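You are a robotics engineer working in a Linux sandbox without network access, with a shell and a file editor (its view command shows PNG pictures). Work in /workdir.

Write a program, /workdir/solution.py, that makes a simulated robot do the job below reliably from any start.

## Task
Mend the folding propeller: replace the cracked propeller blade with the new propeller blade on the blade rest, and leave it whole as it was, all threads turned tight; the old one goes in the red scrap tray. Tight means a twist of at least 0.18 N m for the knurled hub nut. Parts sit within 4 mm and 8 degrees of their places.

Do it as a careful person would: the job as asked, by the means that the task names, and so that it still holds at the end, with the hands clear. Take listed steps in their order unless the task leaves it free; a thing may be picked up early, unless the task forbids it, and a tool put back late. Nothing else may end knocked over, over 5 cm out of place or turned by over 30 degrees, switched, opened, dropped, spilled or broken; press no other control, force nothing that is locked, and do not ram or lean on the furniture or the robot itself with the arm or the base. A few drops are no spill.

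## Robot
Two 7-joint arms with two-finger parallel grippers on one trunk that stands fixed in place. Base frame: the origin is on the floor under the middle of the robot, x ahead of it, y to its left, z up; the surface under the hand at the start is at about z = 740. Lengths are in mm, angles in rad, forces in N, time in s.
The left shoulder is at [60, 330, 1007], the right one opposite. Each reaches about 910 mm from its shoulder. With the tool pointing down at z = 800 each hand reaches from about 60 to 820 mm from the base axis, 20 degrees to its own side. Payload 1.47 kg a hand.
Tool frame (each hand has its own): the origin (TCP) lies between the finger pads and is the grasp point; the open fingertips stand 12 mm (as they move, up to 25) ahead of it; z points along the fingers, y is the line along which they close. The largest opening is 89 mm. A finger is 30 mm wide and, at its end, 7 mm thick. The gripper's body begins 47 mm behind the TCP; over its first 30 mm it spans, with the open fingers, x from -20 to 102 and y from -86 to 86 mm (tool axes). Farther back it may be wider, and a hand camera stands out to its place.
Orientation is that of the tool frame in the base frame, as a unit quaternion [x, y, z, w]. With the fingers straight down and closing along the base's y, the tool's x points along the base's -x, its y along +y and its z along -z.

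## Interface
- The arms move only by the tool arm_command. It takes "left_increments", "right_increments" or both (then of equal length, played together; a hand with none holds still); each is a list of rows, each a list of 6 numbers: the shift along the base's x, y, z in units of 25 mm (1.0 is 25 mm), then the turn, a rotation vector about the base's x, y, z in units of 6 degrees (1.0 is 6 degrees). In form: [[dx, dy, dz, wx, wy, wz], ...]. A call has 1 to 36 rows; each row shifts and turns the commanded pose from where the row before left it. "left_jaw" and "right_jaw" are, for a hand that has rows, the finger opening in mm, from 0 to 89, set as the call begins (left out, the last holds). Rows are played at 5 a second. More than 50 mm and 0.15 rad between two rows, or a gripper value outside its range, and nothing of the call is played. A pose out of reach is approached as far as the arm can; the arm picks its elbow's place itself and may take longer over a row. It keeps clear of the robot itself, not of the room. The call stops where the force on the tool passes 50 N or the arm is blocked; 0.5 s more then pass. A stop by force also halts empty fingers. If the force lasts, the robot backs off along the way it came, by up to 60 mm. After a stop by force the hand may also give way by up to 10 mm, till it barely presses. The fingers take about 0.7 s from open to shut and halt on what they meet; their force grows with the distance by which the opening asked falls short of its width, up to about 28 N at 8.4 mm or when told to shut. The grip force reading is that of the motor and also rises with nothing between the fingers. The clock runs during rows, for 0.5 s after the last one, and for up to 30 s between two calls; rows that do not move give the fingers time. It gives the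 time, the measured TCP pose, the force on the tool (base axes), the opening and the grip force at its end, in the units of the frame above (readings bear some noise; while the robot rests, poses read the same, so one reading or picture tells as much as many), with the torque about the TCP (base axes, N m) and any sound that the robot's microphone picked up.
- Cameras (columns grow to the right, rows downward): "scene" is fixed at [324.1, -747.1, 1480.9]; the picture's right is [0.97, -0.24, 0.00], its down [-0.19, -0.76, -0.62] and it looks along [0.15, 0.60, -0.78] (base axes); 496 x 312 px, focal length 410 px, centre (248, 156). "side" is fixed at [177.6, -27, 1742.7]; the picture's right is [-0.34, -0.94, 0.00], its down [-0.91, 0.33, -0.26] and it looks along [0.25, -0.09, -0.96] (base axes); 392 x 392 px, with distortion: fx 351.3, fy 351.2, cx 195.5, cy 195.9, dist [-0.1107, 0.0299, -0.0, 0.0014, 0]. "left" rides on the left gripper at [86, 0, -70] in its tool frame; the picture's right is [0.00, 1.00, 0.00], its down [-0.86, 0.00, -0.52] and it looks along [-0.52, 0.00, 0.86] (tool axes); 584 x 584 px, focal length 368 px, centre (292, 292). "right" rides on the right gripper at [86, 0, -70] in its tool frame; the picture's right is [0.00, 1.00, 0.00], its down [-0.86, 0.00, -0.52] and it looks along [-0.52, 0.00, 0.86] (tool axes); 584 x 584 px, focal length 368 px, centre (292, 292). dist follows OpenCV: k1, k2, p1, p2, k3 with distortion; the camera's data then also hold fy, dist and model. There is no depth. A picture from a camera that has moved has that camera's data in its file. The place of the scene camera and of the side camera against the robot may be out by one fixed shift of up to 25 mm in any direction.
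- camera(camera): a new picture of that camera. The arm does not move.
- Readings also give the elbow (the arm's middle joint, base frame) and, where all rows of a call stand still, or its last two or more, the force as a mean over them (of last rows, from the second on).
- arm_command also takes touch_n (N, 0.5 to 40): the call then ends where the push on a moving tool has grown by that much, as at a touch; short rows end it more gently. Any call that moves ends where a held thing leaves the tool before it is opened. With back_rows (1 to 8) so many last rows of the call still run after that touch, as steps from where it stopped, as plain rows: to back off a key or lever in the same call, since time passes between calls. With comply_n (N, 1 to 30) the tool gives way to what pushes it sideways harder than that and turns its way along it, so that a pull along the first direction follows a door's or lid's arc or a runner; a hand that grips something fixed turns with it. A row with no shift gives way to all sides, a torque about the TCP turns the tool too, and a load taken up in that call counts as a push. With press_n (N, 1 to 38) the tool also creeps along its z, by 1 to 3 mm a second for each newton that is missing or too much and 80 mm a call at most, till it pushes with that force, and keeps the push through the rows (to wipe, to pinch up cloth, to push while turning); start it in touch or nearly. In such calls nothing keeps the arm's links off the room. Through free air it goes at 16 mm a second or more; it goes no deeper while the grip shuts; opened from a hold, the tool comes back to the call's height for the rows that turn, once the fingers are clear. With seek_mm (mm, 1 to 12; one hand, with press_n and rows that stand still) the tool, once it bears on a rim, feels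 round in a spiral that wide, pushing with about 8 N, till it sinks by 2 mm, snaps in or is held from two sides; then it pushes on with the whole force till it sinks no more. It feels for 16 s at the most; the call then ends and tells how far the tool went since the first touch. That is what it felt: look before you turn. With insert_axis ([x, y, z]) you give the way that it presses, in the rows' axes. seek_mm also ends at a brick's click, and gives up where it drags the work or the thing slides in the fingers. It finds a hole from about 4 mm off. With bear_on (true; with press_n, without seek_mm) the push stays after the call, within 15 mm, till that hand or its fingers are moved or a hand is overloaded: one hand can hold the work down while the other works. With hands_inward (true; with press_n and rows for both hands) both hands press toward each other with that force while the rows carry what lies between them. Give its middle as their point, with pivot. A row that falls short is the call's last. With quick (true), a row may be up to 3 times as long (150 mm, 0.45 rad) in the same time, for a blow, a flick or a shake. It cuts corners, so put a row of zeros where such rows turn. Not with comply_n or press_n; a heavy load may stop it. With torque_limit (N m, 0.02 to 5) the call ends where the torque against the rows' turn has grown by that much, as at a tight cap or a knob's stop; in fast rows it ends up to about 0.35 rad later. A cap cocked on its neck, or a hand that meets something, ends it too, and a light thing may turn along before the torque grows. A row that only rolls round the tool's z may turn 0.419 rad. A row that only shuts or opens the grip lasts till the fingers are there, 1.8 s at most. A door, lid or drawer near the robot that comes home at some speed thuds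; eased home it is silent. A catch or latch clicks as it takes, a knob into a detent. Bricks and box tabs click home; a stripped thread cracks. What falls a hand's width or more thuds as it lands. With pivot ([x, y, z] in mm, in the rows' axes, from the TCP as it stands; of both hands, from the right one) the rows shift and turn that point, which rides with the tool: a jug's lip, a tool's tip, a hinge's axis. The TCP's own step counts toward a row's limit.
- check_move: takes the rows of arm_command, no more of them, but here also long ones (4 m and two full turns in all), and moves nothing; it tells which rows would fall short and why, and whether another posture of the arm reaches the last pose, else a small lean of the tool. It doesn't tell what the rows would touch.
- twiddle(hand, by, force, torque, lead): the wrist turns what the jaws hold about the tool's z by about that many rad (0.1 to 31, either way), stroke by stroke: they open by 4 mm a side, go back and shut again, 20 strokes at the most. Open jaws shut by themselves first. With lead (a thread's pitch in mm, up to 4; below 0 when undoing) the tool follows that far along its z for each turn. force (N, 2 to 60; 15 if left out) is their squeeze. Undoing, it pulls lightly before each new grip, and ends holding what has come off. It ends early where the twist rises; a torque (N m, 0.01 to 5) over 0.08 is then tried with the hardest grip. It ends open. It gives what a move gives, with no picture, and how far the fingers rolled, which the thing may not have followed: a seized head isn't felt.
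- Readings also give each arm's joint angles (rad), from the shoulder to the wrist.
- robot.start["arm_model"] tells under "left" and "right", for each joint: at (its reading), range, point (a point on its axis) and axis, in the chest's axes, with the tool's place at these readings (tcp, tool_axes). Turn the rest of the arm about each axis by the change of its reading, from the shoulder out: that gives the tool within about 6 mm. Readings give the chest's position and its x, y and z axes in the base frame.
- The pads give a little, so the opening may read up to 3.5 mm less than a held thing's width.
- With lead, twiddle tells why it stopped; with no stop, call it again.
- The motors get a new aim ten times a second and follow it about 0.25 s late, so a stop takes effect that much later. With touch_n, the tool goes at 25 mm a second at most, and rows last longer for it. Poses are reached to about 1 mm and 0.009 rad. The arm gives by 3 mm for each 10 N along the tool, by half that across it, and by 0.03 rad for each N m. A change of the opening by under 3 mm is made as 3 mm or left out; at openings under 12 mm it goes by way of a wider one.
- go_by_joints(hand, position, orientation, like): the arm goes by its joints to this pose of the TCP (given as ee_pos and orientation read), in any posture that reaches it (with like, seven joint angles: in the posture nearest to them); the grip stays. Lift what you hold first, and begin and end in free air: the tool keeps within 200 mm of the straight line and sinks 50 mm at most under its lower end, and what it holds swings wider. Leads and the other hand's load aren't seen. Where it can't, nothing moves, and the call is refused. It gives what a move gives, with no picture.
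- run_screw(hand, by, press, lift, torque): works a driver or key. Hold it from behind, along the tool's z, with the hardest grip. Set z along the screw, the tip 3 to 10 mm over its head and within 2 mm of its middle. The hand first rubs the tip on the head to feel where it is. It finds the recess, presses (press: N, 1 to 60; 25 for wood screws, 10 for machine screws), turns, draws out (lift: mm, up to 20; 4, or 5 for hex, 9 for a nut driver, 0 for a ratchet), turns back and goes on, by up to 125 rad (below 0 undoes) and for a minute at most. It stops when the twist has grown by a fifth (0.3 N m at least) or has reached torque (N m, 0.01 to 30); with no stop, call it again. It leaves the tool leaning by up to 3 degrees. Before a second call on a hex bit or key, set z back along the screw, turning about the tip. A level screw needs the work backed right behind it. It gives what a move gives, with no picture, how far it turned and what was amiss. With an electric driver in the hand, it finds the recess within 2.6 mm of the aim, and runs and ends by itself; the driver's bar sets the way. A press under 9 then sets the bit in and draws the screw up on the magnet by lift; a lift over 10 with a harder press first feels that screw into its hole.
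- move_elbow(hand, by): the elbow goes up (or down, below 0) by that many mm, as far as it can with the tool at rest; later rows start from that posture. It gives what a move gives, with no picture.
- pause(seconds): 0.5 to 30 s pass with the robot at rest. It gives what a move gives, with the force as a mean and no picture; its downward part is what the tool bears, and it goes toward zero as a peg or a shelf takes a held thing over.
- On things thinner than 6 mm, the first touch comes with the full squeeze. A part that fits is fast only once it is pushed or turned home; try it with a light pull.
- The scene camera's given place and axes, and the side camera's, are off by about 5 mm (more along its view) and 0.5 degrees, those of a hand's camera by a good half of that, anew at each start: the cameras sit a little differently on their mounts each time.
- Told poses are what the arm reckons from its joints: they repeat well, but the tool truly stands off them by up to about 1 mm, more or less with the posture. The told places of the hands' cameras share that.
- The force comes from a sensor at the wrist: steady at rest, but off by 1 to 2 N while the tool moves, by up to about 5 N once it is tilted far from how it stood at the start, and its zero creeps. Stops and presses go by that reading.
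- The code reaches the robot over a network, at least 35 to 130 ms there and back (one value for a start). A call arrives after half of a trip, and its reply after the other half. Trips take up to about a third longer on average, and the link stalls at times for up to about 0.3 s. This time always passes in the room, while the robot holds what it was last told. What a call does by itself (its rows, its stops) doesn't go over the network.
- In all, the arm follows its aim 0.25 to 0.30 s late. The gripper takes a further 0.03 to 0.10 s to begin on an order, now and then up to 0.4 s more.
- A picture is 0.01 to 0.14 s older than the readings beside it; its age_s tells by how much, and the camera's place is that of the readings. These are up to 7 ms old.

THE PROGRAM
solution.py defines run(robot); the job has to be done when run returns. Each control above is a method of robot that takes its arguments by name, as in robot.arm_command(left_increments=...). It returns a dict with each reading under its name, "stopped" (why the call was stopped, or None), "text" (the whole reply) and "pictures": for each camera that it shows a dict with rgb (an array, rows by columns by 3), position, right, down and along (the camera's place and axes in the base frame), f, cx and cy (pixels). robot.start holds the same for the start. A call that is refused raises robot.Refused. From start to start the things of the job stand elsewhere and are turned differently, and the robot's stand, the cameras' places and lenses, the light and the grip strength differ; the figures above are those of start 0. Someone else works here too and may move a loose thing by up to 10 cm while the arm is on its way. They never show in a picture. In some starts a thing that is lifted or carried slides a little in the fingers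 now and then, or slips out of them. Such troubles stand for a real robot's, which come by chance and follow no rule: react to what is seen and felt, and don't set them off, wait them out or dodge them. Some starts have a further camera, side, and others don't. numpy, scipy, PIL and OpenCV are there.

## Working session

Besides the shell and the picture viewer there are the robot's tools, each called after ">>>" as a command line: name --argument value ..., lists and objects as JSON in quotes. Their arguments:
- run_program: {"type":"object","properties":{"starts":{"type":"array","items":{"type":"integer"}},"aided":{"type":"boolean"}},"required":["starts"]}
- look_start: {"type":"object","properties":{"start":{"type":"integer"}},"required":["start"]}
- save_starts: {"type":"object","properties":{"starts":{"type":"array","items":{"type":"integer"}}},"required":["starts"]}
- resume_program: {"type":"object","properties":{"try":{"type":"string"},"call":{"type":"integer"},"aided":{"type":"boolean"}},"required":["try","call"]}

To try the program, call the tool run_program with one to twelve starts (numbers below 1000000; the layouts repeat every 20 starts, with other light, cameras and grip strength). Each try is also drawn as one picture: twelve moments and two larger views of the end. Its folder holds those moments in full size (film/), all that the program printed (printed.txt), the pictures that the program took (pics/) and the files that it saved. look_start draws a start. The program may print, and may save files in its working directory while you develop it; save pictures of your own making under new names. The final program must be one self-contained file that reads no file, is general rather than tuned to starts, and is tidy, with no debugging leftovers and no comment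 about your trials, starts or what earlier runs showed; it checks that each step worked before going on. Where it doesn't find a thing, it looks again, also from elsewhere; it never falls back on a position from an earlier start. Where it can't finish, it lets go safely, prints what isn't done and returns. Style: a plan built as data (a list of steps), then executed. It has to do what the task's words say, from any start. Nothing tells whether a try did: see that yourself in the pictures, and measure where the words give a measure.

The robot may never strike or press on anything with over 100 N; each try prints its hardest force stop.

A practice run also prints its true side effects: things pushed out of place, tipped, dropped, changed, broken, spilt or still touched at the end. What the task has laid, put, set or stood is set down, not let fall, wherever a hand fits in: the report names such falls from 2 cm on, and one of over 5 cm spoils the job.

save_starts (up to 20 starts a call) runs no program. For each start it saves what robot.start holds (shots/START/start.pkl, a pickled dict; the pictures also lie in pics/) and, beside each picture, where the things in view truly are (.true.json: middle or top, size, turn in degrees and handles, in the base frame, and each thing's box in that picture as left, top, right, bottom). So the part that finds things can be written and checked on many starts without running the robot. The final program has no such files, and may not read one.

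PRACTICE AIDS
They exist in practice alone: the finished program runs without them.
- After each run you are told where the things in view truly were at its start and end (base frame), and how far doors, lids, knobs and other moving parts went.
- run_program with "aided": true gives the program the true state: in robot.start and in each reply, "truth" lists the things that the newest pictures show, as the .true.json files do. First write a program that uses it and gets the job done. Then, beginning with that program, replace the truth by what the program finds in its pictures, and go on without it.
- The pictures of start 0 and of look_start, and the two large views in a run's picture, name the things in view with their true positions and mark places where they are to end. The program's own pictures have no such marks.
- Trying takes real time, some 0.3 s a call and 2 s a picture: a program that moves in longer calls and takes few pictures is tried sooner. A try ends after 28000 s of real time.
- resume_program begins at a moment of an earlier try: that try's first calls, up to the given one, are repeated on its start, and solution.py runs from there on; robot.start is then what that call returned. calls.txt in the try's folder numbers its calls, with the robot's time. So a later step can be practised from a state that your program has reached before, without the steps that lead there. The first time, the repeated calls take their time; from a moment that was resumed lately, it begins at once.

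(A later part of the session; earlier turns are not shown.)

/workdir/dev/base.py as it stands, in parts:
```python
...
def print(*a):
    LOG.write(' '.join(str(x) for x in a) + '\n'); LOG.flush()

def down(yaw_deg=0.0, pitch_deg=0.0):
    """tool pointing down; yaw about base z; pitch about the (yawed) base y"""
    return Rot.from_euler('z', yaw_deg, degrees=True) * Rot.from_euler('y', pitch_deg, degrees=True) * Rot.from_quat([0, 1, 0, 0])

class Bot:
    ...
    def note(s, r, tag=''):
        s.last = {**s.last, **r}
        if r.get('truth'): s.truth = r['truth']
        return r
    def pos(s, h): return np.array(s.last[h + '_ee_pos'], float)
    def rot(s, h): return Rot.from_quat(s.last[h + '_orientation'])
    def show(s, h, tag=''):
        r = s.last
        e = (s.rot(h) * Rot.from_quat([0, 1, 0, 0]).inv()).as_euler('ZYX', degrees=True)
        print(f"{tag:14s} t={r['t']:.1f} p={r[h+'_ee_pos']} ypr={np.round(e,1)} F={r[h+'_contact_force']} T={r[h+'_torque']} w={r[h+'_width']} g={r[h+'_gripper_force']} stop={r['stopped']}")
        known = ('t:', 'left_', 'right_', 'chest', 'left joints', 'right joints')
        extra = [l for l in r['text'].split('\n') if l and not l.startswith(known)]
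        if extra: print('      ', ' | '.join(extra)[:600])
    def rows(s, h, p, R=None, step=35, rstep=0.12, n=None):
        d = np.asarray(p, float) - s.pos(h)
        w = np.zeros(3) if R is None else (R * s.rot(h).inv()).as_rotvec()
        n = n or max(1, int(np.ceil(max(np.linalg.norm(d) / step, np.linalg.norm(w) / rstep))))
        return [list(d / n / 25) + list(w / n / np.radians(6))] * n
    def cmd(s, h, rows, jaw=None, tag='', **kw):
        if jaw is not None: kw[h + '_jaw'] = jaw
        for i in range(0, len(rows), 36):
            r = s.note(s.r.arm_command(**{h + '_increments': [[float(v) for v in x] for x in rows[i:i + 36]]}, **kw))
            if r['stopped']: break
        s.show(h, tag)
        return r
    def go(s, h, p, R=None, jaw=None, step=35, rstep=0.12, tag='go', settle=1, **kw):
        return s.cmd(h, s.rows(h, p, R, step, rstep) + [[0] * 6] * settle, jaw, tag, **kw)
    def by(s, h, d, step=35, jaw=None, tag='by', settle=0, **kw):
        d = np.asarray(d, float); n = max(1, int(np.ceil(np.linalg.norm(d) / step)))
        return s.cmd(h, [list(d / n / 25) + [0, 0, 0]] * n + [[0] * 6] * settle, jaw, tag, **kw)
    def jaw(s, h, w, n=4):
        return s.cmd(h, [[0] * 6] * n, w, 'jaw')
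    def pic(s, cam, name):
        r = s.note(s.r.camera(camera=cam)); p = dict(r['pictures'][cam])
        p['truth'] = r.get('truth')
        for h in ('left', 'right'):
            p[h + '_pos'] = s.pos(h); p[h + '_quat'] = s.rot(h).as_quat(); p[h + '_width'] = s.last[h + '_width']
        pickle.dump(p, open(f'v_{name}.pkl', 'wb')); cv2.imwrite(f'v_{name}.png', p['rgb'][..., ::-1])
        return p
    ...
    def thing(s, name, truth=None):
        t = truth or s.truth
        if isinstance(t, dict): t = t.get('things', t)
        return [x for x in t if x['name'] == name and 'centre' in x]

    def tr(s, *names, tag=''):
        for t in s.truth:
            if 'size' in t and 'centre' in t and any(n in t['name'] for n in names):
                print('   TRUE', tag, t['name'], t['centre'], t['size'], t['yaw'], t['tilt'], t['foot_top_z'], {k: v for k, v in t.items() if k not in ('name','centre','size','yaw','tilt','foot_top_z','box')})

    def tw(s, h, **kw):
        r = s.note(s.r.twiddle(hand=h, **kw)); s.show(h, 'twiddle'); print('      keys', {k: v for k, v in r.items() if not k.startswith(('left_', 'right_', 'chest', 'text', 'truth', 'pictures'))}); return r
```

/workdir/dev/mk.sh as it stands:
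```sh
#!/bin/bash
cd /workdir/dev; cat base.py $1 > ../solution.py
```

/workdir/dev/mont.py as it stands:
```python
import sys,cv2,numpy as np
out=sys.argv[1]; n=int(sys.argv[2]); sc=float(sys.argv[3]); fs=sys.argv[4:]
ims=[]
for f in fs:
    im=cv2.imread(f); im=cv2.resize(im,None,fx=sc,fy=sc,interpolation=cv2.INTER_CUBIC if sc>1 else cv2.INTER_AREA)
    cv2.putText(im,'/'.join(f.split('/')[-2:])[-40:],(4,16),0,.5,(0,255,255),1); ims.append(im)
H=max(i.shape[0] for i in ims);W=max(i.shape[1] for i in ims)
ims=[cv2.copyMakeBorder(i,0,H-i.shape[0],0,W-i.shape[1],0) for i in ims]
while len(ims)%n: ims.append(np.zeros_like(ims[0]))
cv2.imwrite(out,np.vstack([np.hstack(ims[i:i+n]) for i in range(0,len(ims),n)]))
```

View /tmp/a.png

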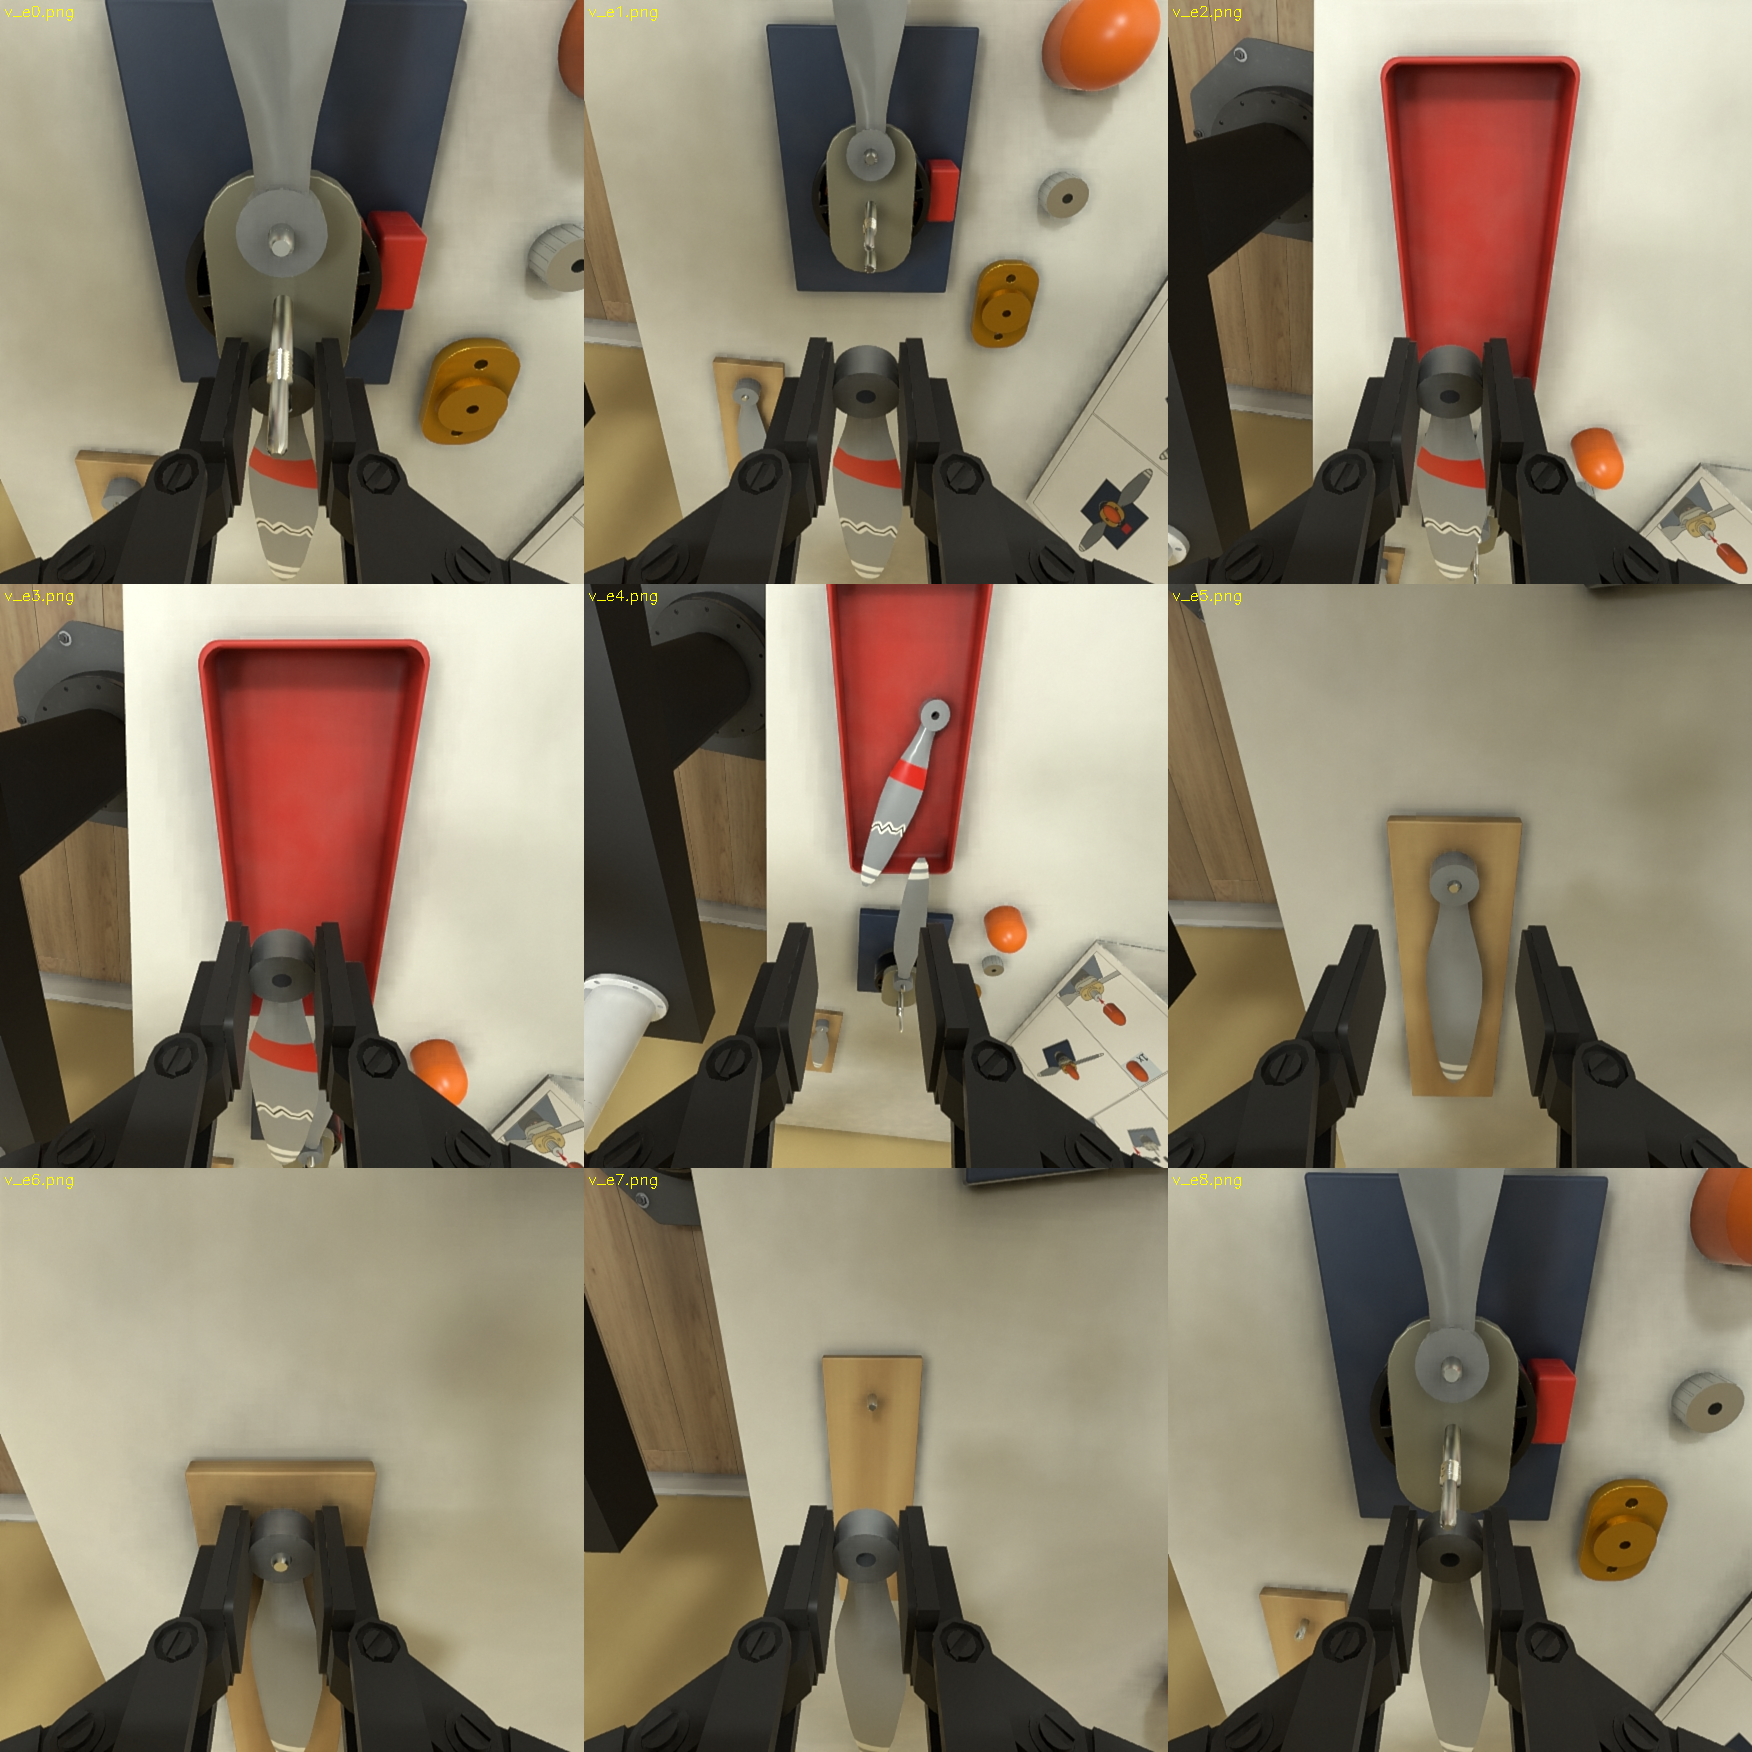

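```bash
cd /workdir/dev; python3 - <<'E'
s=open('base.py').read()
s=s.replace("'right joints')","'right joints', 'stops so', 'stopped')").replace("stop={r['stopped']}\")","stop={(r['stopped'] or '')[:110]}\")")
s+='''
    def fine(s, h, p, R, tol=0.3, n=5):
        for i in range(n):
            d = np.asarray(p) - s.pos(h); w = (R * s.rot(h).inv()).as_rotvec()
            if np.linalg.norm(d[:2]) < tol and abs(d[2]) < 1: break
            g = 1.0 if np.linalg.norm(d) > 2 else 0.6
            s.note(s.r.arm_command(**{h + '_increments': s.rows(h, s.pos(h) + g * d, Rot.from_rotvec(g * w) * s.rot(h), 15) + [[0] * 6]}))
        print('   fine', i, np.round(np.asarray(p) - s.pos(h), 2))
def U(a): return np.array([np.cos(np.radians(a)), np.sin(np.radians(a)), 0])
Z = np.array([0, 0, 1.])
'''
open('base.py','w').write(s)
E
cat > e7.py <<'E'
def run(robot):
    b = Bot(robot); h = 'right'
    R = down(-82); hub = np.array([456, -118, 0.]); u = U(-82); v = U(8)
    pin = hub + 26.5 * u
    for du, dv in [(0, 0), (1, 0), (-1, 0), (0, 1), (0, -1), (0, 2), (0, -2), (2, 0), (-2, 0), (0, 0)]:
        print('OFFSET', du, dv)
        b.fine(h, pin + du * u + dv * v + 849 * Z, R)
        b.by(h, [0, 0, -28], step=1.5, touch_n=6)
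        b.pic(h, f'f{du}{dv}'); print([ (t['centre'], t['yaw'], t['tilt']) for t in b.thing('propeller blade') if t['centre'][1] < -150])
        last = (du, dv)
        b.by(h, [0, 0, 850 - b.pos(h)[2]], step=3)
    b.fine(h, pin + 849 * Z, R)
    b.by(h, [0, 0, -28], step=1.5, touch_n=6)
    b.jaw(h, 36)
    b.by(h, [0, 0, 70], step=10); b.pic(h, 'fz'); b.tr('propeller')
    b.go(h, [570, -200, 895], R, jaw=64)
    b.go(h, [570, -200, 790], R); b.fine(h, [570, -200, 766.5], R)
    b.jaw(h, 0, 5)
    b.by(h, [0, 0, 125], step=20)
    b.go(h, hub + 890 * Z, R); b.pic(h, 'fc'); b.tr('clamp')
E
./mk.sh e7.py
```

```text
(no output)
```

>>> resume_program --try "007_start0" --call 113 --aided true

```text
start 0: the program ran to its end; ended at 471 s after 81 calls; force stops 0; side effects: fp clamp is still touched; picture: runs/008_start0/film.png
truly, at the start (base frame, mm): motor stand middle [456.0, -118.0, 795.0], turned -82.0 degrees; propeller blade middle [375.0, -393.0, 753.0], turned -88.0 degrees; propeller blade middle [441.0, -12.0, 804.0], turned 98.0 degrees; blade clamp middle [456.0, -118.0, 817.0], turned -82.0 degrees; spinner cap middle [456.0, -118.0, 842.0], turned -82.0 degrees; cracked propeller blade middle [470.0, -224.0, 804.0], turned -82.0 degrees; red scrap tray top [395.0, 152.0, 744.0], turned -78.0 degrees; red scrap tray middle [395.0, 152.0, 755.0], turned -78.0 degrees; blade rest middle [375.0, -398.0, 751.0], turned -88.0 degrees
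truly, at the end (base frame, mm): motor stand middle [456.0, -118.0, 795.0], turned -82.0 degrees; propeller blade middle [472.0, -223.0, 800.0], turned -81.0 degrees; propeller blade middle [441.0, -13.0, 800.0], turned 98.0 degrees; blade clamp middle [455.0, -118.0, 871.0], turned -82.0 degrees; knurled hub nut middle [579.0, -109.0, 747.0], turned 94.0 degrees; spinner cap middle [560.0, -29.0, 763.0], turned -82.0 degrees; cracked propeller blade middle [400.0, 104.0, 762.0], turned -98.0 degrees; red scrap tray top [395.0, 152.0, 744.0], turned -78.0 degrees; red scrap tray middle [395.0, 152.0, 755.0], turned -78.0 degrees; blade rest middle [375.0, -398.0, 751.0], turned -88.0 degrees; leaflet middle [780.0, -247.0, 873.0], turned -90.0 degrees
```

```bash
cd /workdir/runs/008_start0; cut -c1-150 log.txt | grep -v 'p=.*8[45].\..\].*stop=$' ; tail -1 calls.txt
```

```text
OFFSET 0 0
   fine 1 [-0.21 -0.04 -0.4 ]
by             t=364.7 p=[459.9, -144.6, 825.6] ypr=[-81.9   0.1   0.1] F=[-0.6, -0.7, 0.5] T=[-0.02, -0.05, 0.02] w=22.1 g=28.0 stop=stopped in row 1
[([471.0, -223.0, 803.0], -81.0, 1)]
OFFSET 1 0
   fine 4 [-0.37 -0.03  0.  ]
by             t=377.2 p=[460.0, -145.0, 825.8] ypr=[-82.   -0.4   0.1] F=[-0.4, 0.0, -0.1] T=[-0.01, -0.03, 0.01] w=22.1 g=27.7 stop=stopped in row 1
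[([472.0, -224.0, 804.0], -81.0, 0)]
OFFSET -1 0
   fine 2 [ 0.15  0.25 -0.2 ]
by             t=386.0 p=[459.8, -144.6, 825.7] ypr=[-81.9   0.1   0.2] F=[-0.5, -0.9, 0.7] T=[-0.05, -0.08, 0.01] w=22.1 g=28.0 stop=stopped in row 1
[([471.0, -223.0, 804.0], -81.0, 0)]
OFFSET 0 1
   fine 4 [-0.02  0.3   0.1 ]
by             t=394.9 p=[460.0, -144.7, 843.0] ypr=[-82.1   0.   -0.2] F=[-0.8, -0.1, 0.1] T=[-0.03, -0.02, 0.0] w=22.1 g=27.8 stop=stopped in row 7 
[([471.0, -223.0, 821.0], -81.0, 0)]
OFFSET 0 -1
   fine 4 [-0.1   0.52  1.3 ]
by             t=405.7 p=[459.2, -144.8, 825.8] ypr=[-82.1   0.4   0.3] F=[2.9, -0.5, 0.7] T=[-0.05, -0.1, 0.0] w=22.1 g=27.8 stop=stopped in row 18 (
[([471.0, -223.0, 803.0], -81.0, 1)]
OFFSET 0 2
   fine 4 [0.07 0.04 0.2 ]
by             t=414.5 p=[461.5, -144.0, 844.7] ypr=[-82.1  -0.1  -0.1] F=[-0.6, 0.1, 0.6] T=[-0.03, -0.05, 0.0] w=22.1 g=27.9 stop=stopped in row 6 (
[([473.0, -223.0, 823.0], -81.0, 0)]
OFFSET 0 -2
   fine 3 [-0.19  0.08  0.1 ]
by             t=420.8 p=[458.2, -144.3, 844.8] ypr=[-82.1   0.   -0.2] F=[-0.5, -0.1, 0.5] T=[0.0, -0.02, 0.0] w=22.1 g=27.5 stop=stopped in row 6 (r
[([469.0, -223.0, 823.0], -81.0, 0)]
OFFSET 2 0
   fine 1 [-0.03 -0.22  0.1 ]
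by             t=427.4 p=[459.7, -145.3, 825.6] ypr=[-82.1   0.   -0.2] F=[0.0, 1.2, 0.7] T=[0.0, -0.02, 0.0] w=22.1 g=27.7 stop=stopped in row 18 (ri
[([471.0, -224.0, 804.0], -81.0, 0)]
OFFSET -2 0
   fine 4 [ 0.01 -0.26  0.3 ]
by             t=437.3 p=[459.7, -142.0, 844.9] ypr=[-82.3   0.    0. ] F=[-0.4, -0.1, 0.7] T=[0.0, -0.01, 0.01] w=22.1 g=28.5 stop=stopped in row 7 (
[([471.0, -221.0, 823.0], -82.0, 0)]
OFFSET 0 0
   fine 4 [-0.31 -0.74 -0.6 ]
by             t=445.9 p=[460.2, -143.4, 844.7] ypr=[-82.3  -0.4  -0.1] F=[-0.3, 0.3, 0.4] T=[-0.04, -0.04, 0.0] w=22.1 g=27.9 stop=stopped in row 7 (
[([471.0, -222.0, 823.0], -82.0, 0)]
   fine 3 [-0.11 -0.24  0.  ]
by             t=454.4 p=[459.8, -144.6, 825.8] ypr=[-82.    0.   -0.2] F=[-0.3, -0.3, 0.4] T=[-0.04, -0.03, 0.01] w=22.1 g=27.7 stop=stopped in row 1
jaw            t=456.1 p=[459.8, -144.6, 825.8] ypr=[-82.    0.   -0.2] F=[-0.3, 0.1, 0.0] T=[-0.03, -0.03, 0.01] w=35.9 g=0.1 stop=
by             t=458.2 p=[459.5, -144.1, 896.1] ypr=[-82.    0.   -0.2] F=[-0.1, -0.1, 0.0] T=[0.01, -0.01, 0.0] w=35.9 g=0.0 stop=
   TRUE  propeller blade [472.0, -223.0, 800.0] [181.0, 31.0, 12.0] -81.0 3 [789.0, 811.0] {}
   TRUE  propeller blade [441.0, -13.0, 800.0] [181.0, 31.0, 12.0] 98.0 3 [788.0, 811.0] {}
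   TRUE  cracked propeller blade [400.0, 104.0, 762.0] [181.0, 31.0, 12.0] -98.0 8 [743.0, 780.0] {}
go             t=460.0 p=[569.4, -200.1, 894.3] ypr=[-82.   -0.1  -0.2] F=[-0.4, 0.0, 0.0] T=[-0.01, -0.04, 0.01] w=64.0 g=0.1 stop=
go             t=461.5 p=[570.1, -200.1, 789.7] ypr=[-82.   -0.1  -0.2] F=[-0.3, 0.2, 0.0] T=[-0.04, -0.03, 0.0] w=64.0 g=0.1 stop=
   fine 3 [ 0.1 -0.1  0.6]
jaw            t=466.9 p=[570.2, -200.0, 766.0] ypr=[-82.1   0.   -0.2] F=[-0.3, -0.1, 0.2] T=[0.03, -0.05, 0.0] w=43.9 g=28.0 stop=
by             t=469.0 p=[570.3, -200.0, 891.7] ypr=[-82.1   0.   -0.2] F=[0.2, 0.1, -1.2] T=[-0.02, 0.03, 0.0] w=43.9 g=27.9 stop=
go             t=470.9 p=[456.1, -118.4, 890.1] ypr=[-82.1   0.   -0.2] F=[-0.1, 0.1, -0.9] T=[-0.03, -0.01, 0.0] w=43.9 g=27.8 stop=
   TRUE  blade clamp [455.0, -118.0, 871.0] [72.0, 44.0, 14.0] -82.0 0 [864.0, 878.0] {}
194 471.0 s camera
```

```bash
cd /workdir/dev; cat > e8.py <<'E'
def run(robot):
    b = Bot(robot); h = 'right'
    R = down(-82); hub = np.array([456, -118, 0.]); u = U(-82); v = U(8)
    rng = np.random.default_rng(0); c = np.zeros(3); p0 = b.pos(h); rec = []
    seq = [[0, 0, 0]] * 2 + [[.3, 0, 0]] * 6 + [[-.3, 0, 0]] * 8 + [[0, .3, 0]] * 6 + [[0, -.3, 0]] * 8 + [[0, 0, -2]] * 4 + [[0, 0, 2]] * 4+ [[0, 0, -2]] * 4
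    for d in seq:
        c += d
        b.note(robot.arm_command(right_increments=[[d[0] / 25, d[1] / 25, d[2] / 25, 0, 0, 0], [0] * 6]))
        print('step', d, 'err', np.round(b.pos(h) - p0 - c, 1), b.last['right_joint angles'])
    for du, dv, dy in [(0, 0, 0), (0, 1.5, 0), (0, -1.5, 0), (1.5, 0, 0), (0, 0, 2), (0, 0, -4), (0, 0, 0)]:
        print('OFFSET', du, dv, dy)
        b.fine(h, hub + du * u + dv * v + 880 * Z, down(-82 + dy))
        b.by(h, [0, 0, -48], step=2, touch_n=6)
        if (du, dv, dy) != (0, 0, 0): b.by(h, [0, 0, 881 - b.pos(h)[2]], step=4)
        elif rec: break
        else: rec.append(1); b.by(h, [0, 0, 881 - b.pos(h)[2]], step=4)
    b.jaw(h, 64)
    b.by(h, [0, 0, 60], step=10); b.pic(h, 'g0'); b.tr('clamp', 'blade')
    b.go(h, [579.5, -109.3, 895], R, jaw=45)
    b.go(h, [579.5, -109.3, 790], R); b.fine(h, [579.5, -109.3, 767], R)
    b.jaw(h, 0, 5)
    b.by(h, [0, 0, 125], step=20)
    b.go(h, hub + 890 * Z, R); b.pic(h, 'g1'); b.tr('nut')
    for du, dv in [(0, 1.5), (0, -1.5), (1.5, 0), (0, 2.5), (0, 0)]:
        print('OFFSET', du, dv)
        b.fine(h, hub + du * u + dv * v + 881 * Z, R)
        b.by(h, [0, 0, -35], step=2, touch_n=4)
        if (du, dv) != (0, 0): b.by(h, [0, 0, 882 - b.pos(h)[2]], step=4)
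    b.pic(h, 'g2'); b.tr('nut')
E
./mk.sh e8.py
```

```text
(no output)
```

>>> resume_program --try "008_start0" --call 194 --aided true

```text
start 0: the program ran to its end; ended at 658 s after 121 calls; force stops 0; side effects: fp nut is still touched; picture: runs/009_start0/film.png
truly, at the start (base frame, mm): motor stand middle [456.0, -118.0, 795.0], turned -82.0 degrees; propeller blade middle [375.0, -393.0, 753.0], turned -88.0 degrees; propeller blade middle [441.0, -12.0, 804.0], turned 98.0 degrees; blade clamp middle [456.0, -118.0, 817.0], turned -82.0 degrees; spinner cap middle [456.0, -118.0, 842.0], turned -82.0 degrees; cracked propeller blade middle [470.0, -224.0, 804.0], turned -82.0 degrees; red scrap tray top [395.0, 152.0, 744.0], turned -78.0 degrees; red scrap tray middle [395.0, 152.0, 755.0], turned -78.0 degrees; blade rest middle [375.0, -398.0, 751.0], turned -88.0 degrees
truly, at the end (base frame, mm): motor stand middle [455.0, -117.0, 795.0], turned -83.0 degrees; propeller blade middle [470.0, -222.0, 804.0], turned -81.0 degrees; propeller blade middle [442.0, -11.0, 804.0], turned 97.0 degrees; blade clamp middle [454.0, -117.0, 817.0], turned -83.0 degrees; knurled hub nut middle [455.0, -117.0, 837.0], turned 76.0 degrees; spinner cap middle [560.0, -29.0, 763.0], turned -82.0 degrees; cracked propeller blade middle [400.0, 104.0, 762.0], turned -98.0 degrees; red scrap tray top [395.0, 152.0, 744.0], turned -78.0 degrees; red scrap tray middle [395.0, 152.0, 755.0], turned -78.0 degrees; blade rest middle [375.0, -398.0, 751.0], turned -88.0 degrees; leaflet middle [780.0, -247.0, 873.0], turned -90.0 degrees
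```

```bash
cd /workdir/runs/009_start0; cut -c1-140 log.txt | grep -v 'p=.*8[89].\..\].*stop=$' ; tail -1 calls.txt
```

```text
step [0, 0, 0] err [-0.1  0.  -0.1] [0.164, 0.033, 0.328, 2.239, -0.012, 0.874, -1.21]
step [0, 0, 0] err [-0.1  0.  -0.1] [0.164, 0.033, 0.328, 2.239, -0.012, 0.874, -1.21]
step [0.3, 0, 0] err [-0.4  0.  -0.1] [0.164, 0.033, 0.328, 2.239, -0.012, 0.874, -1.21]
step [0.3, 0, 0] err [-0.7  0.  -0.1] [0.164, 0.033, 0.328, 2.239, -0.012, 0.874, -1.21]
step [0.3, 0, 0] err [ 0.1  0.9 -0.1] [0.164, 0.038, 0.328, 2.234, -0.016, 0.874, -1.208]
step [0.3, 0, 0] err [-0.3  0.8 -0.2] [0.164, 0.038, 0.328, 2.234, -0.016, 0.874, -1.208]
step [0.3, 0, 0] err [-0.6  0.8 -0.2] [0.164, 0.038, 0.328, 2.234, -0.016, 0.874, -1.208]
step [0.3, 0, 0] err [-0.9  0.8 -0.2] [0.164, 0.038, 0.328, 2.234, -0.016, 0.874, -1.208]
step [-0.3, 0, 0] err [-0.6  0.8 -0.2] [0.164, 0.038, 0.328, 2.234, -0.016, 0.874, -1.208]
step [-0.3, 0, 0] err [-0.3  0.8 -0.2] [0.164, 0.038, 0.328, 2.234, -0.016, 0.874, -1.208]
step [-0.3, 0, 0] err [-0.   0.8 -0.2] [0.164, 0.038, 0.328, 2.234, -0.016, 0.874, -1.208]
step [-0.3, 0, 0] err [ 0.3  0.8 -0.2] [0.164, 0.038, 0.328, 2.234, -0.016, 0.874, -1.208]
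step [-0.3, 0, 0] err [-0.6  0.   0.3] [0.164, 0.031, 0.328, 2.238, -0.012, 0.876, -1.21]
step [-0.3, 0, 0] err [-0.3  0.1  0.3] [0.164, 0.031, 0.328, 2.238, -0.012, 0.876, -1.21]
step [-0.3, 0, 0] err [-0.   0.1  0.3] [0.164, 0.031, 0.328, 2.238, -0.012, 0.876, -1.21]
step [-0.3, 0, 0] err [-0.7  0.3  0.3] [0.164, 0.03, 0.33, 2.241, -0.012, 0.874, -1.208]
step [0, 0.3, 0] err [-0.7 -0.1  0.3] [0.164, 0.03, 0.33, 2.241, -0.012, 0.874, -1.208]
step [0, 0.3, 0] err [-0.5  0.8 -0.1] [0.166, 0.033, 0.33, 2.239, -0.012, 0.874, -1.206]
step [0, 0.3, 0] err [-0.5  0.4 -0.1] [0.166, 0.033, 0.33, 2.239, -0.012, 0.874, -1.206]
step [0, 0.3, 0] err [-0.5  0.1 -0.1] [0.166, 0.033, 0.33, 2.239, -0.012, 0.874, -1.206]
step [0, 0.3, 0] err [-0.1  1.  -0.2] [0.166, 0.035, 0.332, 2.236, -0.014, 0.874, -1.203]
step [0, 0.3, 0] err [-0.1  0.6 -0.3] [0.166, 0.035, 0.332, 2.236, -0.014, 0.874, -1.203]
step [0, -0.3, 0] err [-0.1  0.9 -0.3] [0.166, 0.035, 0.332, 2.236, -0.014, 0.874, -1.203]
step [0, -0.3, 0] err [-0.1  1.2 -0.3] [0.166, 0.035, 0.332, 2.236, -0.014, 0.874, -1.203]
step [0, -0.3, 0] err [-0.5  0.4  0.4] [0.166, 0.031, 0.33, 2.238, -0.012, 0.876, -1.206]
step [0, -0.3, 0] err [-0.5  0.7  0.1] [0.166, 0.031, 0.33, 2.239, -0.012, 0.876, -1.206]
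step [0, -0.3, 0] err [-0.5  1.   0.1] [0.166, 0.031, 0.33, 2.239, -0.012, 0.876, -1.206]
step [0, -0.3, 0] err [-0.6  0.3  0. ] [0.164, 0.03, 0.33, 2.241, -0.012, 0.874, -1.208]
step [0, -0.3, 0] err [-0.6  0.7  0. ] [0.164, 0.03, 0.33, 2.241, -0.012, 0.874, -1.208]
step [0, -0.3, 0] err [-0.6  1.   0. ] [0.164, 0.03, 0.33, 2.241, -0.012, 0.874, -1.208]
step [0, 0, -2] err [-0.6  0.9 -0.4] [0.164, 0.035, 0.33, 2.244, -0.014, 0.867, -1.208]
step [0, 0, -2] err [-0.4  0.7  0.5] [0.164, 0.037, 0.33, 2.246, -0.014, 0.864, -1.206]
step [0, 0, -2] err [-0.8  0.8  0. ] [0.166, 0.04, 0.33, 2.25, -0.016, 0.857, -1.204]
step [0, 0, -2] err [-0.8  0.7 -0.4] [0.166, 0.044, 0.328, 2.251, -0.017, 0.85, -1.204]
step [0, 0, 2] err [-0.1  0.1  0.1] [0.164, 0.042, 0.328, 2.248, -0.016, 0.857, -1.206]
step [0, 0, 2] err [-0.   0.6 -0.4] [0.164, 0.038, 0.328, 2.246, -0.016, 0.862, -1.208]
step [0, 0, 2] err [-0.1  0.2  0.4] [0.164, 0.033, 0.328, 2.243, -0.012, 0.869, -1.21]
step [0, 0, 2] err [-0.2  0.   0.3] [0.164, 0.03, 0.328, 2.241, -0.012, 0.874, -1.21]
step [0, 0, -2] err [-0.   0.  -0.4] [0.164, 0.035, 0.328, 2.243, -0.014, 0.869, -1.208]
step [0, 0, -2] err [-0.   0.3  0.4] [0.164, 0.037, 0.328, 2.246, -0.014, 0.864, -1.208]
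step [0, 0, -2] err [-0.1  0.3  0. ] [0.164, 0.042, 0.328, 2.248, -0.016, 0.857, -1.206]
step [0, 0, -2] err [-0.   0.2  0.5] [0.164, 0.044, 0.328, 2.251, -0.017, 0.853, -1.206]
OFFSET 0 0 0
   fine 4 [-0.4  0.2 -0.4]
by             t=526.9 p=[456.3, -118.3, 836.2] ypr=[-81.6   0.   -0.2] F=[-0.8, -0.1, 0.4] T=[-0.01, -0.05, -0.01] w=43.9 g=27.9 stop=stopp
OFFSET 0 1.5 0
   fine 4 [ 0.19 -0.29  0.5 ]
by             t=538.7 p=[456.8, -117.6, 858.1] ypr=[-81.6  -0.2   0.1] F=[-1.3, -0.1, 0.1] T=[0.01, -0.04, 0.0] w=43.9 g=27.7 stop=stopped 
OFFSET 0 -1.5 0
   fine 3 [ 0.21 -0.01  0.3 ]
by             t=549.4 p=[455.4, -118.0, 836.2] ypr=[-82.1   0.1   0.1] F=[0.6, 0.1, 0.5] T=[-0.03, -0.02, -0.04] w=43.9 g=27.9 stop=stopped
OFFSET 1.5 0 0
   fine 4 [-0.09  0.21  0.9 ]
by             t=563.4 p=[456.8, -118.5, 836.3] ypr=[-82.1   0.2   0. ] F=[-0.7, 1.1, 0.5] T=[-0.01, -0.02, 0.0] w=43.9 g=27.9 stop=stopped 
OFFSET 0 0 2
   fine 1 [ 0.1  0.1 -0.5]
by             t=572.7 p=[456.2, -118.6, 841.2] ypr=[-81.2  -0.2  -0. ] F=[-0.5, 0.4, -0.4] T=[0.01, -0.02, -0.24] w=43.9 g=28.2 stop=stoppe
OFFSET 0 0 -4
   fine 4 [ 0.3 -0.3 -0.4]
by             t=585.8 p=[456.7, -117.9, 843.2] ypr=[-85.9  -0.2  -0.2] F=[-0.1, -0.3, 0.4] T=[0.04, 0.0, 0.0] w=43.9 g=27.9 stop=stopped in
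OFFSET 0 0 0
   fine 0 [ 0.2  0.2 -0.9]
by             t=593.5 p=[456.5, -117.7, 843.3] ypr=[-85.9  -0.2  -0.2] F=[-0.5, -0.6, 0.7] T=[0.06, -0.02, 0.0] w=43.9 g=27.5 stop=stopped 
jaw            t=595.4 p=[456.5, -117.7, 843.3] ypr=[-85.9  -0.2  -0.2] F=[-0.1, 0.0, 0.1] T=[0.0, 0.0, 0.0] w=64.0 g=0.1 stop=
by             t=597.2 p=[455.6, -118.1, 903.2] ypr=[-85.9   0.    0. ] F=[-0.5, 0.0, 0.1] T=[-0.01, -0.06, -0.01] w=64.0 g=0.0 stop=
   TRUE  propeller blade [472.0, -223.0, 804.0] [181.0, 31.0, 12.0] -80.0 0 [798.0, 810.0] {}
   TRUE  propeller blade [441.0, -13.0, 804.0] [181.0, 31.0, 12.0] 98.0 0 [798.0, 810.0] {}
   TRUE  blade clamp [456.0, -118.0, 817.0] [72.0, 44.0, 14.0] -82.0 0 [810.0, 824.0] {}
   TRUE  cracked propeller blade [400.0, 104.0, 762.0] [181.0, 31.0, 12.0] -98.0 8 [743.0, 780.0] {}
   TRUE  blade rest [375.0, -398.0, 751.0] [220.0, 60.0, 23.0] -88.0 0 [740.0, 763.0] {}
go             t=600.5 p=[579.3, -109.0, 790.7] ypr=[-82.   -0.2  -0. ] F=[0.1, -0.1, 0.2] T=[0.0, 0.02, 0.0] w=45.2 g=0.1 stop=
   fine 4 [ 0.3  0.  -0.3]
jaw            t=607.9 p=[579.2, -109.2, 767.2] ypr=[-82.1   0.4   0.3] F=[-0.2, -0.1, -0.1] T=[0.01, -0.01, -0.01] w=26.0 g=27.7 stop=
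   TRUE  knurled hub nut [456.0, -119.0, 870.0] [26.0, 26.0, 15.0] 94.0 0 [862.0, 877.0] {}
OFFSET 0 1.5
   fine 4 [ 0.49 -0.79  0.3 ]
by             t=620.5 p=[456.0, -117.0, 857.0] ypr=[-81.7  -0.2  -0. ] F=[-2.7, 0.1, 1.4] T=[0.04, 0.02, 0.0] w=25.5 g=27.6 stop=stopped in
OFFSET 0 -1.5
   fine 4 [ 0.61 -0.51 -0.8 ]
by             t=631.5 p=[455.8, -117.6, 857.2] ypr=[-82.3  -0.    0.2] F=[3.7, 1.6, -0.8] T=[0.07, -0.04, -0.02] w=25.5 g=27.7 stop=stopped
OFFSET 1.5 0
   fine 1 [ 0.01  0.01 -0.1 ]
by             t=638.1 p=[456.3, -118.8, 857.0] ypr=[-81.8   0.1   0.3] F=[0.2, 0.5, 0.5] T=[0.02, 0.0, 0.0] w=25.2 g=27.5 stop=stopped in r
OFFSET 0 2.5
   fine 4 [ 0.58 -0.25  0.7 ]
by             t=650.0 p=[458.4, -118.3, 858.2] ypr=[-81.7  -0.    0.2] F=[0.5, -1.3, -18.5] T=[0.05, -0.11, -0.01] w=23.9 g=27.8 stop=stopp
by             t=651.8 p=[458.3, -117.3, 878.9] ypr=[-81.6  -0.1  -0.2] F=[-0.1, -0.1, -22.0] T=[-0.02, 0.01, -0.01] w=23.9 g=28.1 stop=
OFFSET 0 0
   fine 2 [-0.1  0.1  0. ]
by             t=657.6 p=[455.6, -118.3, 858.3] ypr=[-82.1   0.1   0.1] F=[-0.3, 0.3, -18.5] T=[-0.06, -0.04, -0.01] w=23.9 g=28.2 stop=stop
   TRUE  knurled hub nut [455.0, -117.0, 837.0] [26.0, 26.0, 15.0] 76.0 0 [830.0, 845.0] {}
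315 657.7 s camera
```

```bash
cd /workdir/dev; cat > e9.py <<'E'
def run(robot):
    b = Bot(robot); h = 'right'
    R = down(-82); hub = np.array([455, -117, 0.]); u = U(-82); v = U(8)
    b.jaw(h, 40); b.pic(h, 'h0'); b.tr('nut', 'stand')
    b.fine(h, hub + 857 * Z, R)
    for i in range(4):
        r = b.tw(h, by=20, force=15, lead=1.0, torque=0.3)
        b.pic(h, f'h{i+1}'); b.tr('nut', 'stand')
        if r['stopped']: break
    # feel the twist directly
    b.fine(h, hub + 851 * Z, R)
    b.jaw(h, 0, 5)
    for i in range(6):
        b.cmd(h, [[0, 0, 0, 0, 0, -0.15]] * 2 + [[0] * 6] * 2, tag='twist')
        if abs(b.last['right_torque'][2]) > 0.27: break
    b.jaw(h, 45)
    b.by(h, [0, 0, 70], step=10); b.pic(h, 'h8'); b.tr('nut', 'stand')
    b.go(h, [560.5, -29.5, 915], R, jaw=64)
    b.go(h, [560.5, -29.5, 790], R); b.fine(h, [560.5, -29.5, 768], R)
    b.jaw(h, 0, 5)
    b.by(h, [0, 0, 135], step=20)
    b.go(h, hub + 900 * Z, R); b.pic(h, 'h9'); b.tr('cap')
E
./mk.sh e9.py
```

```text
(no output)
```

>>> resume_program --try "009_start0" --call 315 --aided true

```text
start 0: the program ran to its end; ended at 848 s after 34 calls; force stops 0; side effects: fp spinner is still touched; picture: runs/010_start0/film.png
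truly, at the start (base frame, mm): motor stand middle [456.0, -118.0, 795.0], turned -82.0 degrees; propeller blade middle [375.0, -393.0, 753.0], turned -88.0 degrees; propeller blade middle [441.0, -12.0, 804.0], turned 98.0 degrees; blade clamp middle [456.0, -118.0, 817.0], turned -82.0 degrees; spinner cap middle [456.0, -118.0, 842.0], turned -82.0 degrees; cracked propeller blade middle [470.0, -224.0, 804.0], turned -82.0 degrees; red scrap tray top [395.0, 152.0, 744.0], turned -78.0 degrees; red scrap tray middle [395.0, 152.0, 755.0], turned -78.0 degrees; blade rest middle [375.0, -398.0, 751.0], turned -88.0 degrees
truly, at the end (base frame, mm): motor stand middle [455.0, -117.0, 795.0], turned -83.0 degrees; propeller blade middle [469.0, -222.0, 804.0], turned -81.0 degrees; propeller blade middle [442.0, -11.0, 804.0], turned 97.0 degrees; blade clamp middle [454.0, -117.0, 817.0], turned -84.0 degrees; knurled hub nut middle [455.0, -117.0, 831.0], turned 52.0 degrees; spinner cap middle [454.0, -117.0, 896.0], turned -82.0 degrees; cracked propeller blade middle [400.0, 104.0, 762.0], turned -98.0 degrees; red scrap tray top [395.0, 152.0, 744.0], turned -78.0 degrees; red scrap tray middle [395.0, 152.0, 755.0], turned -78.0 degrees; blade rest middle [375.0, -398.0, 751.0], turned -88.0 degrees; leaflet middle [780.0, -247.0, 873.0], turned -90.0 degrees
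```

```bash
cd /workdir/runs/010_start0; cut -c1-240 log.txt ; tail -1 calls.txt; python3 /workdir/dev/mont.py /tmp/a.png 3 1 ../009_start0/v_g1.png ../009_start0/v_g2.png v_h8.png
```

```text
jaw            t=660.3 p=[455.5, -118.1, 855.2] ypr=[-82.1   0.2   0.4] F=[-0.1, -0.2, 0.0] T=[0.02, -0.01, -0.01] w=40.3 g=0.2 stop=
   TRUE  motor stand [455.0, -117.0, 795.0] [160.0, 110.0, 110.0] -83.0 0 [740.0, 850.0] {}
   TRUE  knurled hub nut [455.0, -117.0, 837.0] [26.0, 26.0, 15.0] 75.0 0 [830.0, 845.0] {}
   fine 4 [ 0.  -0.2  0.5]
twiddle        t=729.0 p=[455.2, -116.8, 853.5] ypr=[57.9 -0.3 -0.4] F=[-0.2, -0.1, 0.0] T=[0.0, -0.02, -0.01] w=36.4 g=0.1 stop=
       fingers rolled: 19.548 | strokes: 7
      keys {'stopped': None, 't': 729.0, 'stops so far': 1, 'fingers rolled': 19.548, 'strokes': 7}
   TRUE  motor stand [455.0, -117.0, 795.0] [160.0, 110.0, 110.0] -83.0 0 [740.0, 850.0] {}
   TRUE  knurled hub nut [455.0, -117.0, 834.0] [26.0, 26.0, 15.0] 36.0 0 [827.0, 842.0] {}
twiddle        t=789.6 p=[455.2, -117.7, 851.0] ypr=[57.2  0.8  0.2] F=[-0.3, -0.1, 0.2] T=[0.0, -0.02, 0.0] w=37.2 g=0.1 stop=
       fingers rolled: 15.708 | strokes: 6
      keys {'stopped': None, 't': 789.6, 'stops so far': 1, 'fingers rolled': 15.708, 'strokes': 6}
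   TRUE  motor stand [455.0, -117.0, 795.0] [160.0, 110.0, 110.0] -83.0 0 [740.0, 850.0] {}
   TRUE  knurled hub nut [455.0, -117.0, 832.0] [26.0, 26.0, 15.0] -145.0 0 [824.0, 839.0] {}
twiddle        t=814.2 p=[455.3, -116.7, 850.2] ypr=[126.6   0.3   0.4] F=[-0.3, 0.0, 0.2] T=[-0.01, -0.02, -0.01] w=36.4 g=0.2 stop=the twist at the wrist rose to the torque asked for
       fingers rolled: 2.548 | strokes: 3
      keys {'stopped': 'the twist at the wrist rose to the torque asked for', 't': 814.2, 'stops so far': 1, 'fingers rolled': 2.548, 'strokes': 3}
   TRUE  motor stand [455.0, -117.0, 795.0] [160.0, 110.0, 110.0] -83.0 0 [740.0, 850.0] {}
   TRUE  knurled hub nut [455.0, -117.0, 831.0] [26.0, 26.0, 15.0] 59.0 0 [824.0, 839.0] {}
   fine 1 [0.1 0.1 0.9]
jaw            t=819.9 p=[455.6, -116.8, 850.3] ypr=[-142.7   -0.     0.4] F=[1.2, -2.2, 0.7] T=[-0.04, -0.09, -0.01] w=23.9 g=27.7 stop=
twist          t=821.4 p=[455.7, -116.7, 850.3] ypr=[-143.9    0.     0.4] F=[1.4, 0.0, 0.1] T=[-0.03, -0.07, 0.21] w=23.9 g=28.2 stop=
twist          t=822.9 p=[455.8, -116.7, 850.3] ypr=[-1.457e+02 -1.000e-01  3.000e-01] F=[0.2, -0.3, 0.3] T=[-0.13, -0.04, 0.21] w=23.9 g=27.7 stop=
twist          t=824.4 p=[455.7, -116.7, 850.3] ypr=[-1.475e+02 -1.000e-01  3.000e-01] F=[0.5, -0.7, 0.1] T=[-0.02, -0.01, 0.14] w=23.9 g=28.1 stop=
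twist          t=825.8 p=[455.7, -116.8, 850.3] ypr=[-149.3    0.     0.3] F=[2.4, -1.0, 0.2] T=[-0.06, 0.06, 0.2] w=23.9 g=27.9 stop=
twist          t=827.3 p=[455.7, -116.8, 850.3] ypr=[-1.512e+02  1.000e-01  4.000e-01] F=[2.1, -1.0, 0.0] T=[-0.01, -0.05, 0.35] w=23.9 g=27.8 stop=
jaw            t=829.0 p=[455.3, -116.6, 850.1] ypr=[-151.6    0.     0.4] F=[-0.2, 0.0, 0.2] T=[-0.02, -0.02, -0.01] w=45.2 g=0.1 stop=
by             t=831.0 p=[455.1, -116.8, 920.7] ypr=[-1.516e+02  1.000e-01  4.000e-01] F=[0.0, 0.0, 0.2] T=[-0.01, 0.01, -0.02] w=45.2 g=0.1 stop=
   TRUE  motor stand [455.0, -117.0, 795.0] [160.0, 110.0, 110.0] -83.0 0 [740.0, 850.0] {}
   TRUE  knurled hub nut [455.0, -117.0, 831.0] [26.0, 26.0, 15.0] 52.0 0 [824.0, 839.0] {}
go             t=834.3 p=[561.1, -29.5, 914.6] ypr=[-81.8  -0.2  -0.1] F=[-0.4, 0.0, 0.3] T=[-0.02, -0.04, -0.01] w=64.5 g=0.1 stop=
go             t=835.9 p=[559.9, -29.5, 789.6] ypr=[-81.9   0.1  -0.1] F=[-0.3, 0.0, 0.1] T=[-0.01, -0.03, -0.01] w=64.5 g=0.1 stop=
   fine 4 [-0.2  0.  -0.1]
jaw            t=843.7 p=[560.6, -29.5, 768.2] ypr=[-82.   -0.1   0.1] F=[-0.1, 0.1, 0.3] T=[-0.03, -0.01, -0.01] w=43.9 g=27.9 stop=
by             t=845.8 p=[561.0, -29.3, 902.7] ypr=[-82.   -0.1   0.1] F=[-0.4, 0.0, -0.5] T=[-0.01, -0.04, -0.01] w=43.9 g=27.9 stop=
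go             t=847.4 p=[454.8, -117.5, 900.0] ypr=[-82.   -0.1   0.1] F=[-0.3, -0.2, -0.2] T=[0.01, -0.03, -0.01] w=43.9 g=28.0 stop=
   TRUE  spinner cap [454.0, -117.0, 896.0] [44.0, 44.0, 47.0] -82.0 0 [872.0, 919.0] {}
349 847.5 s camera
```

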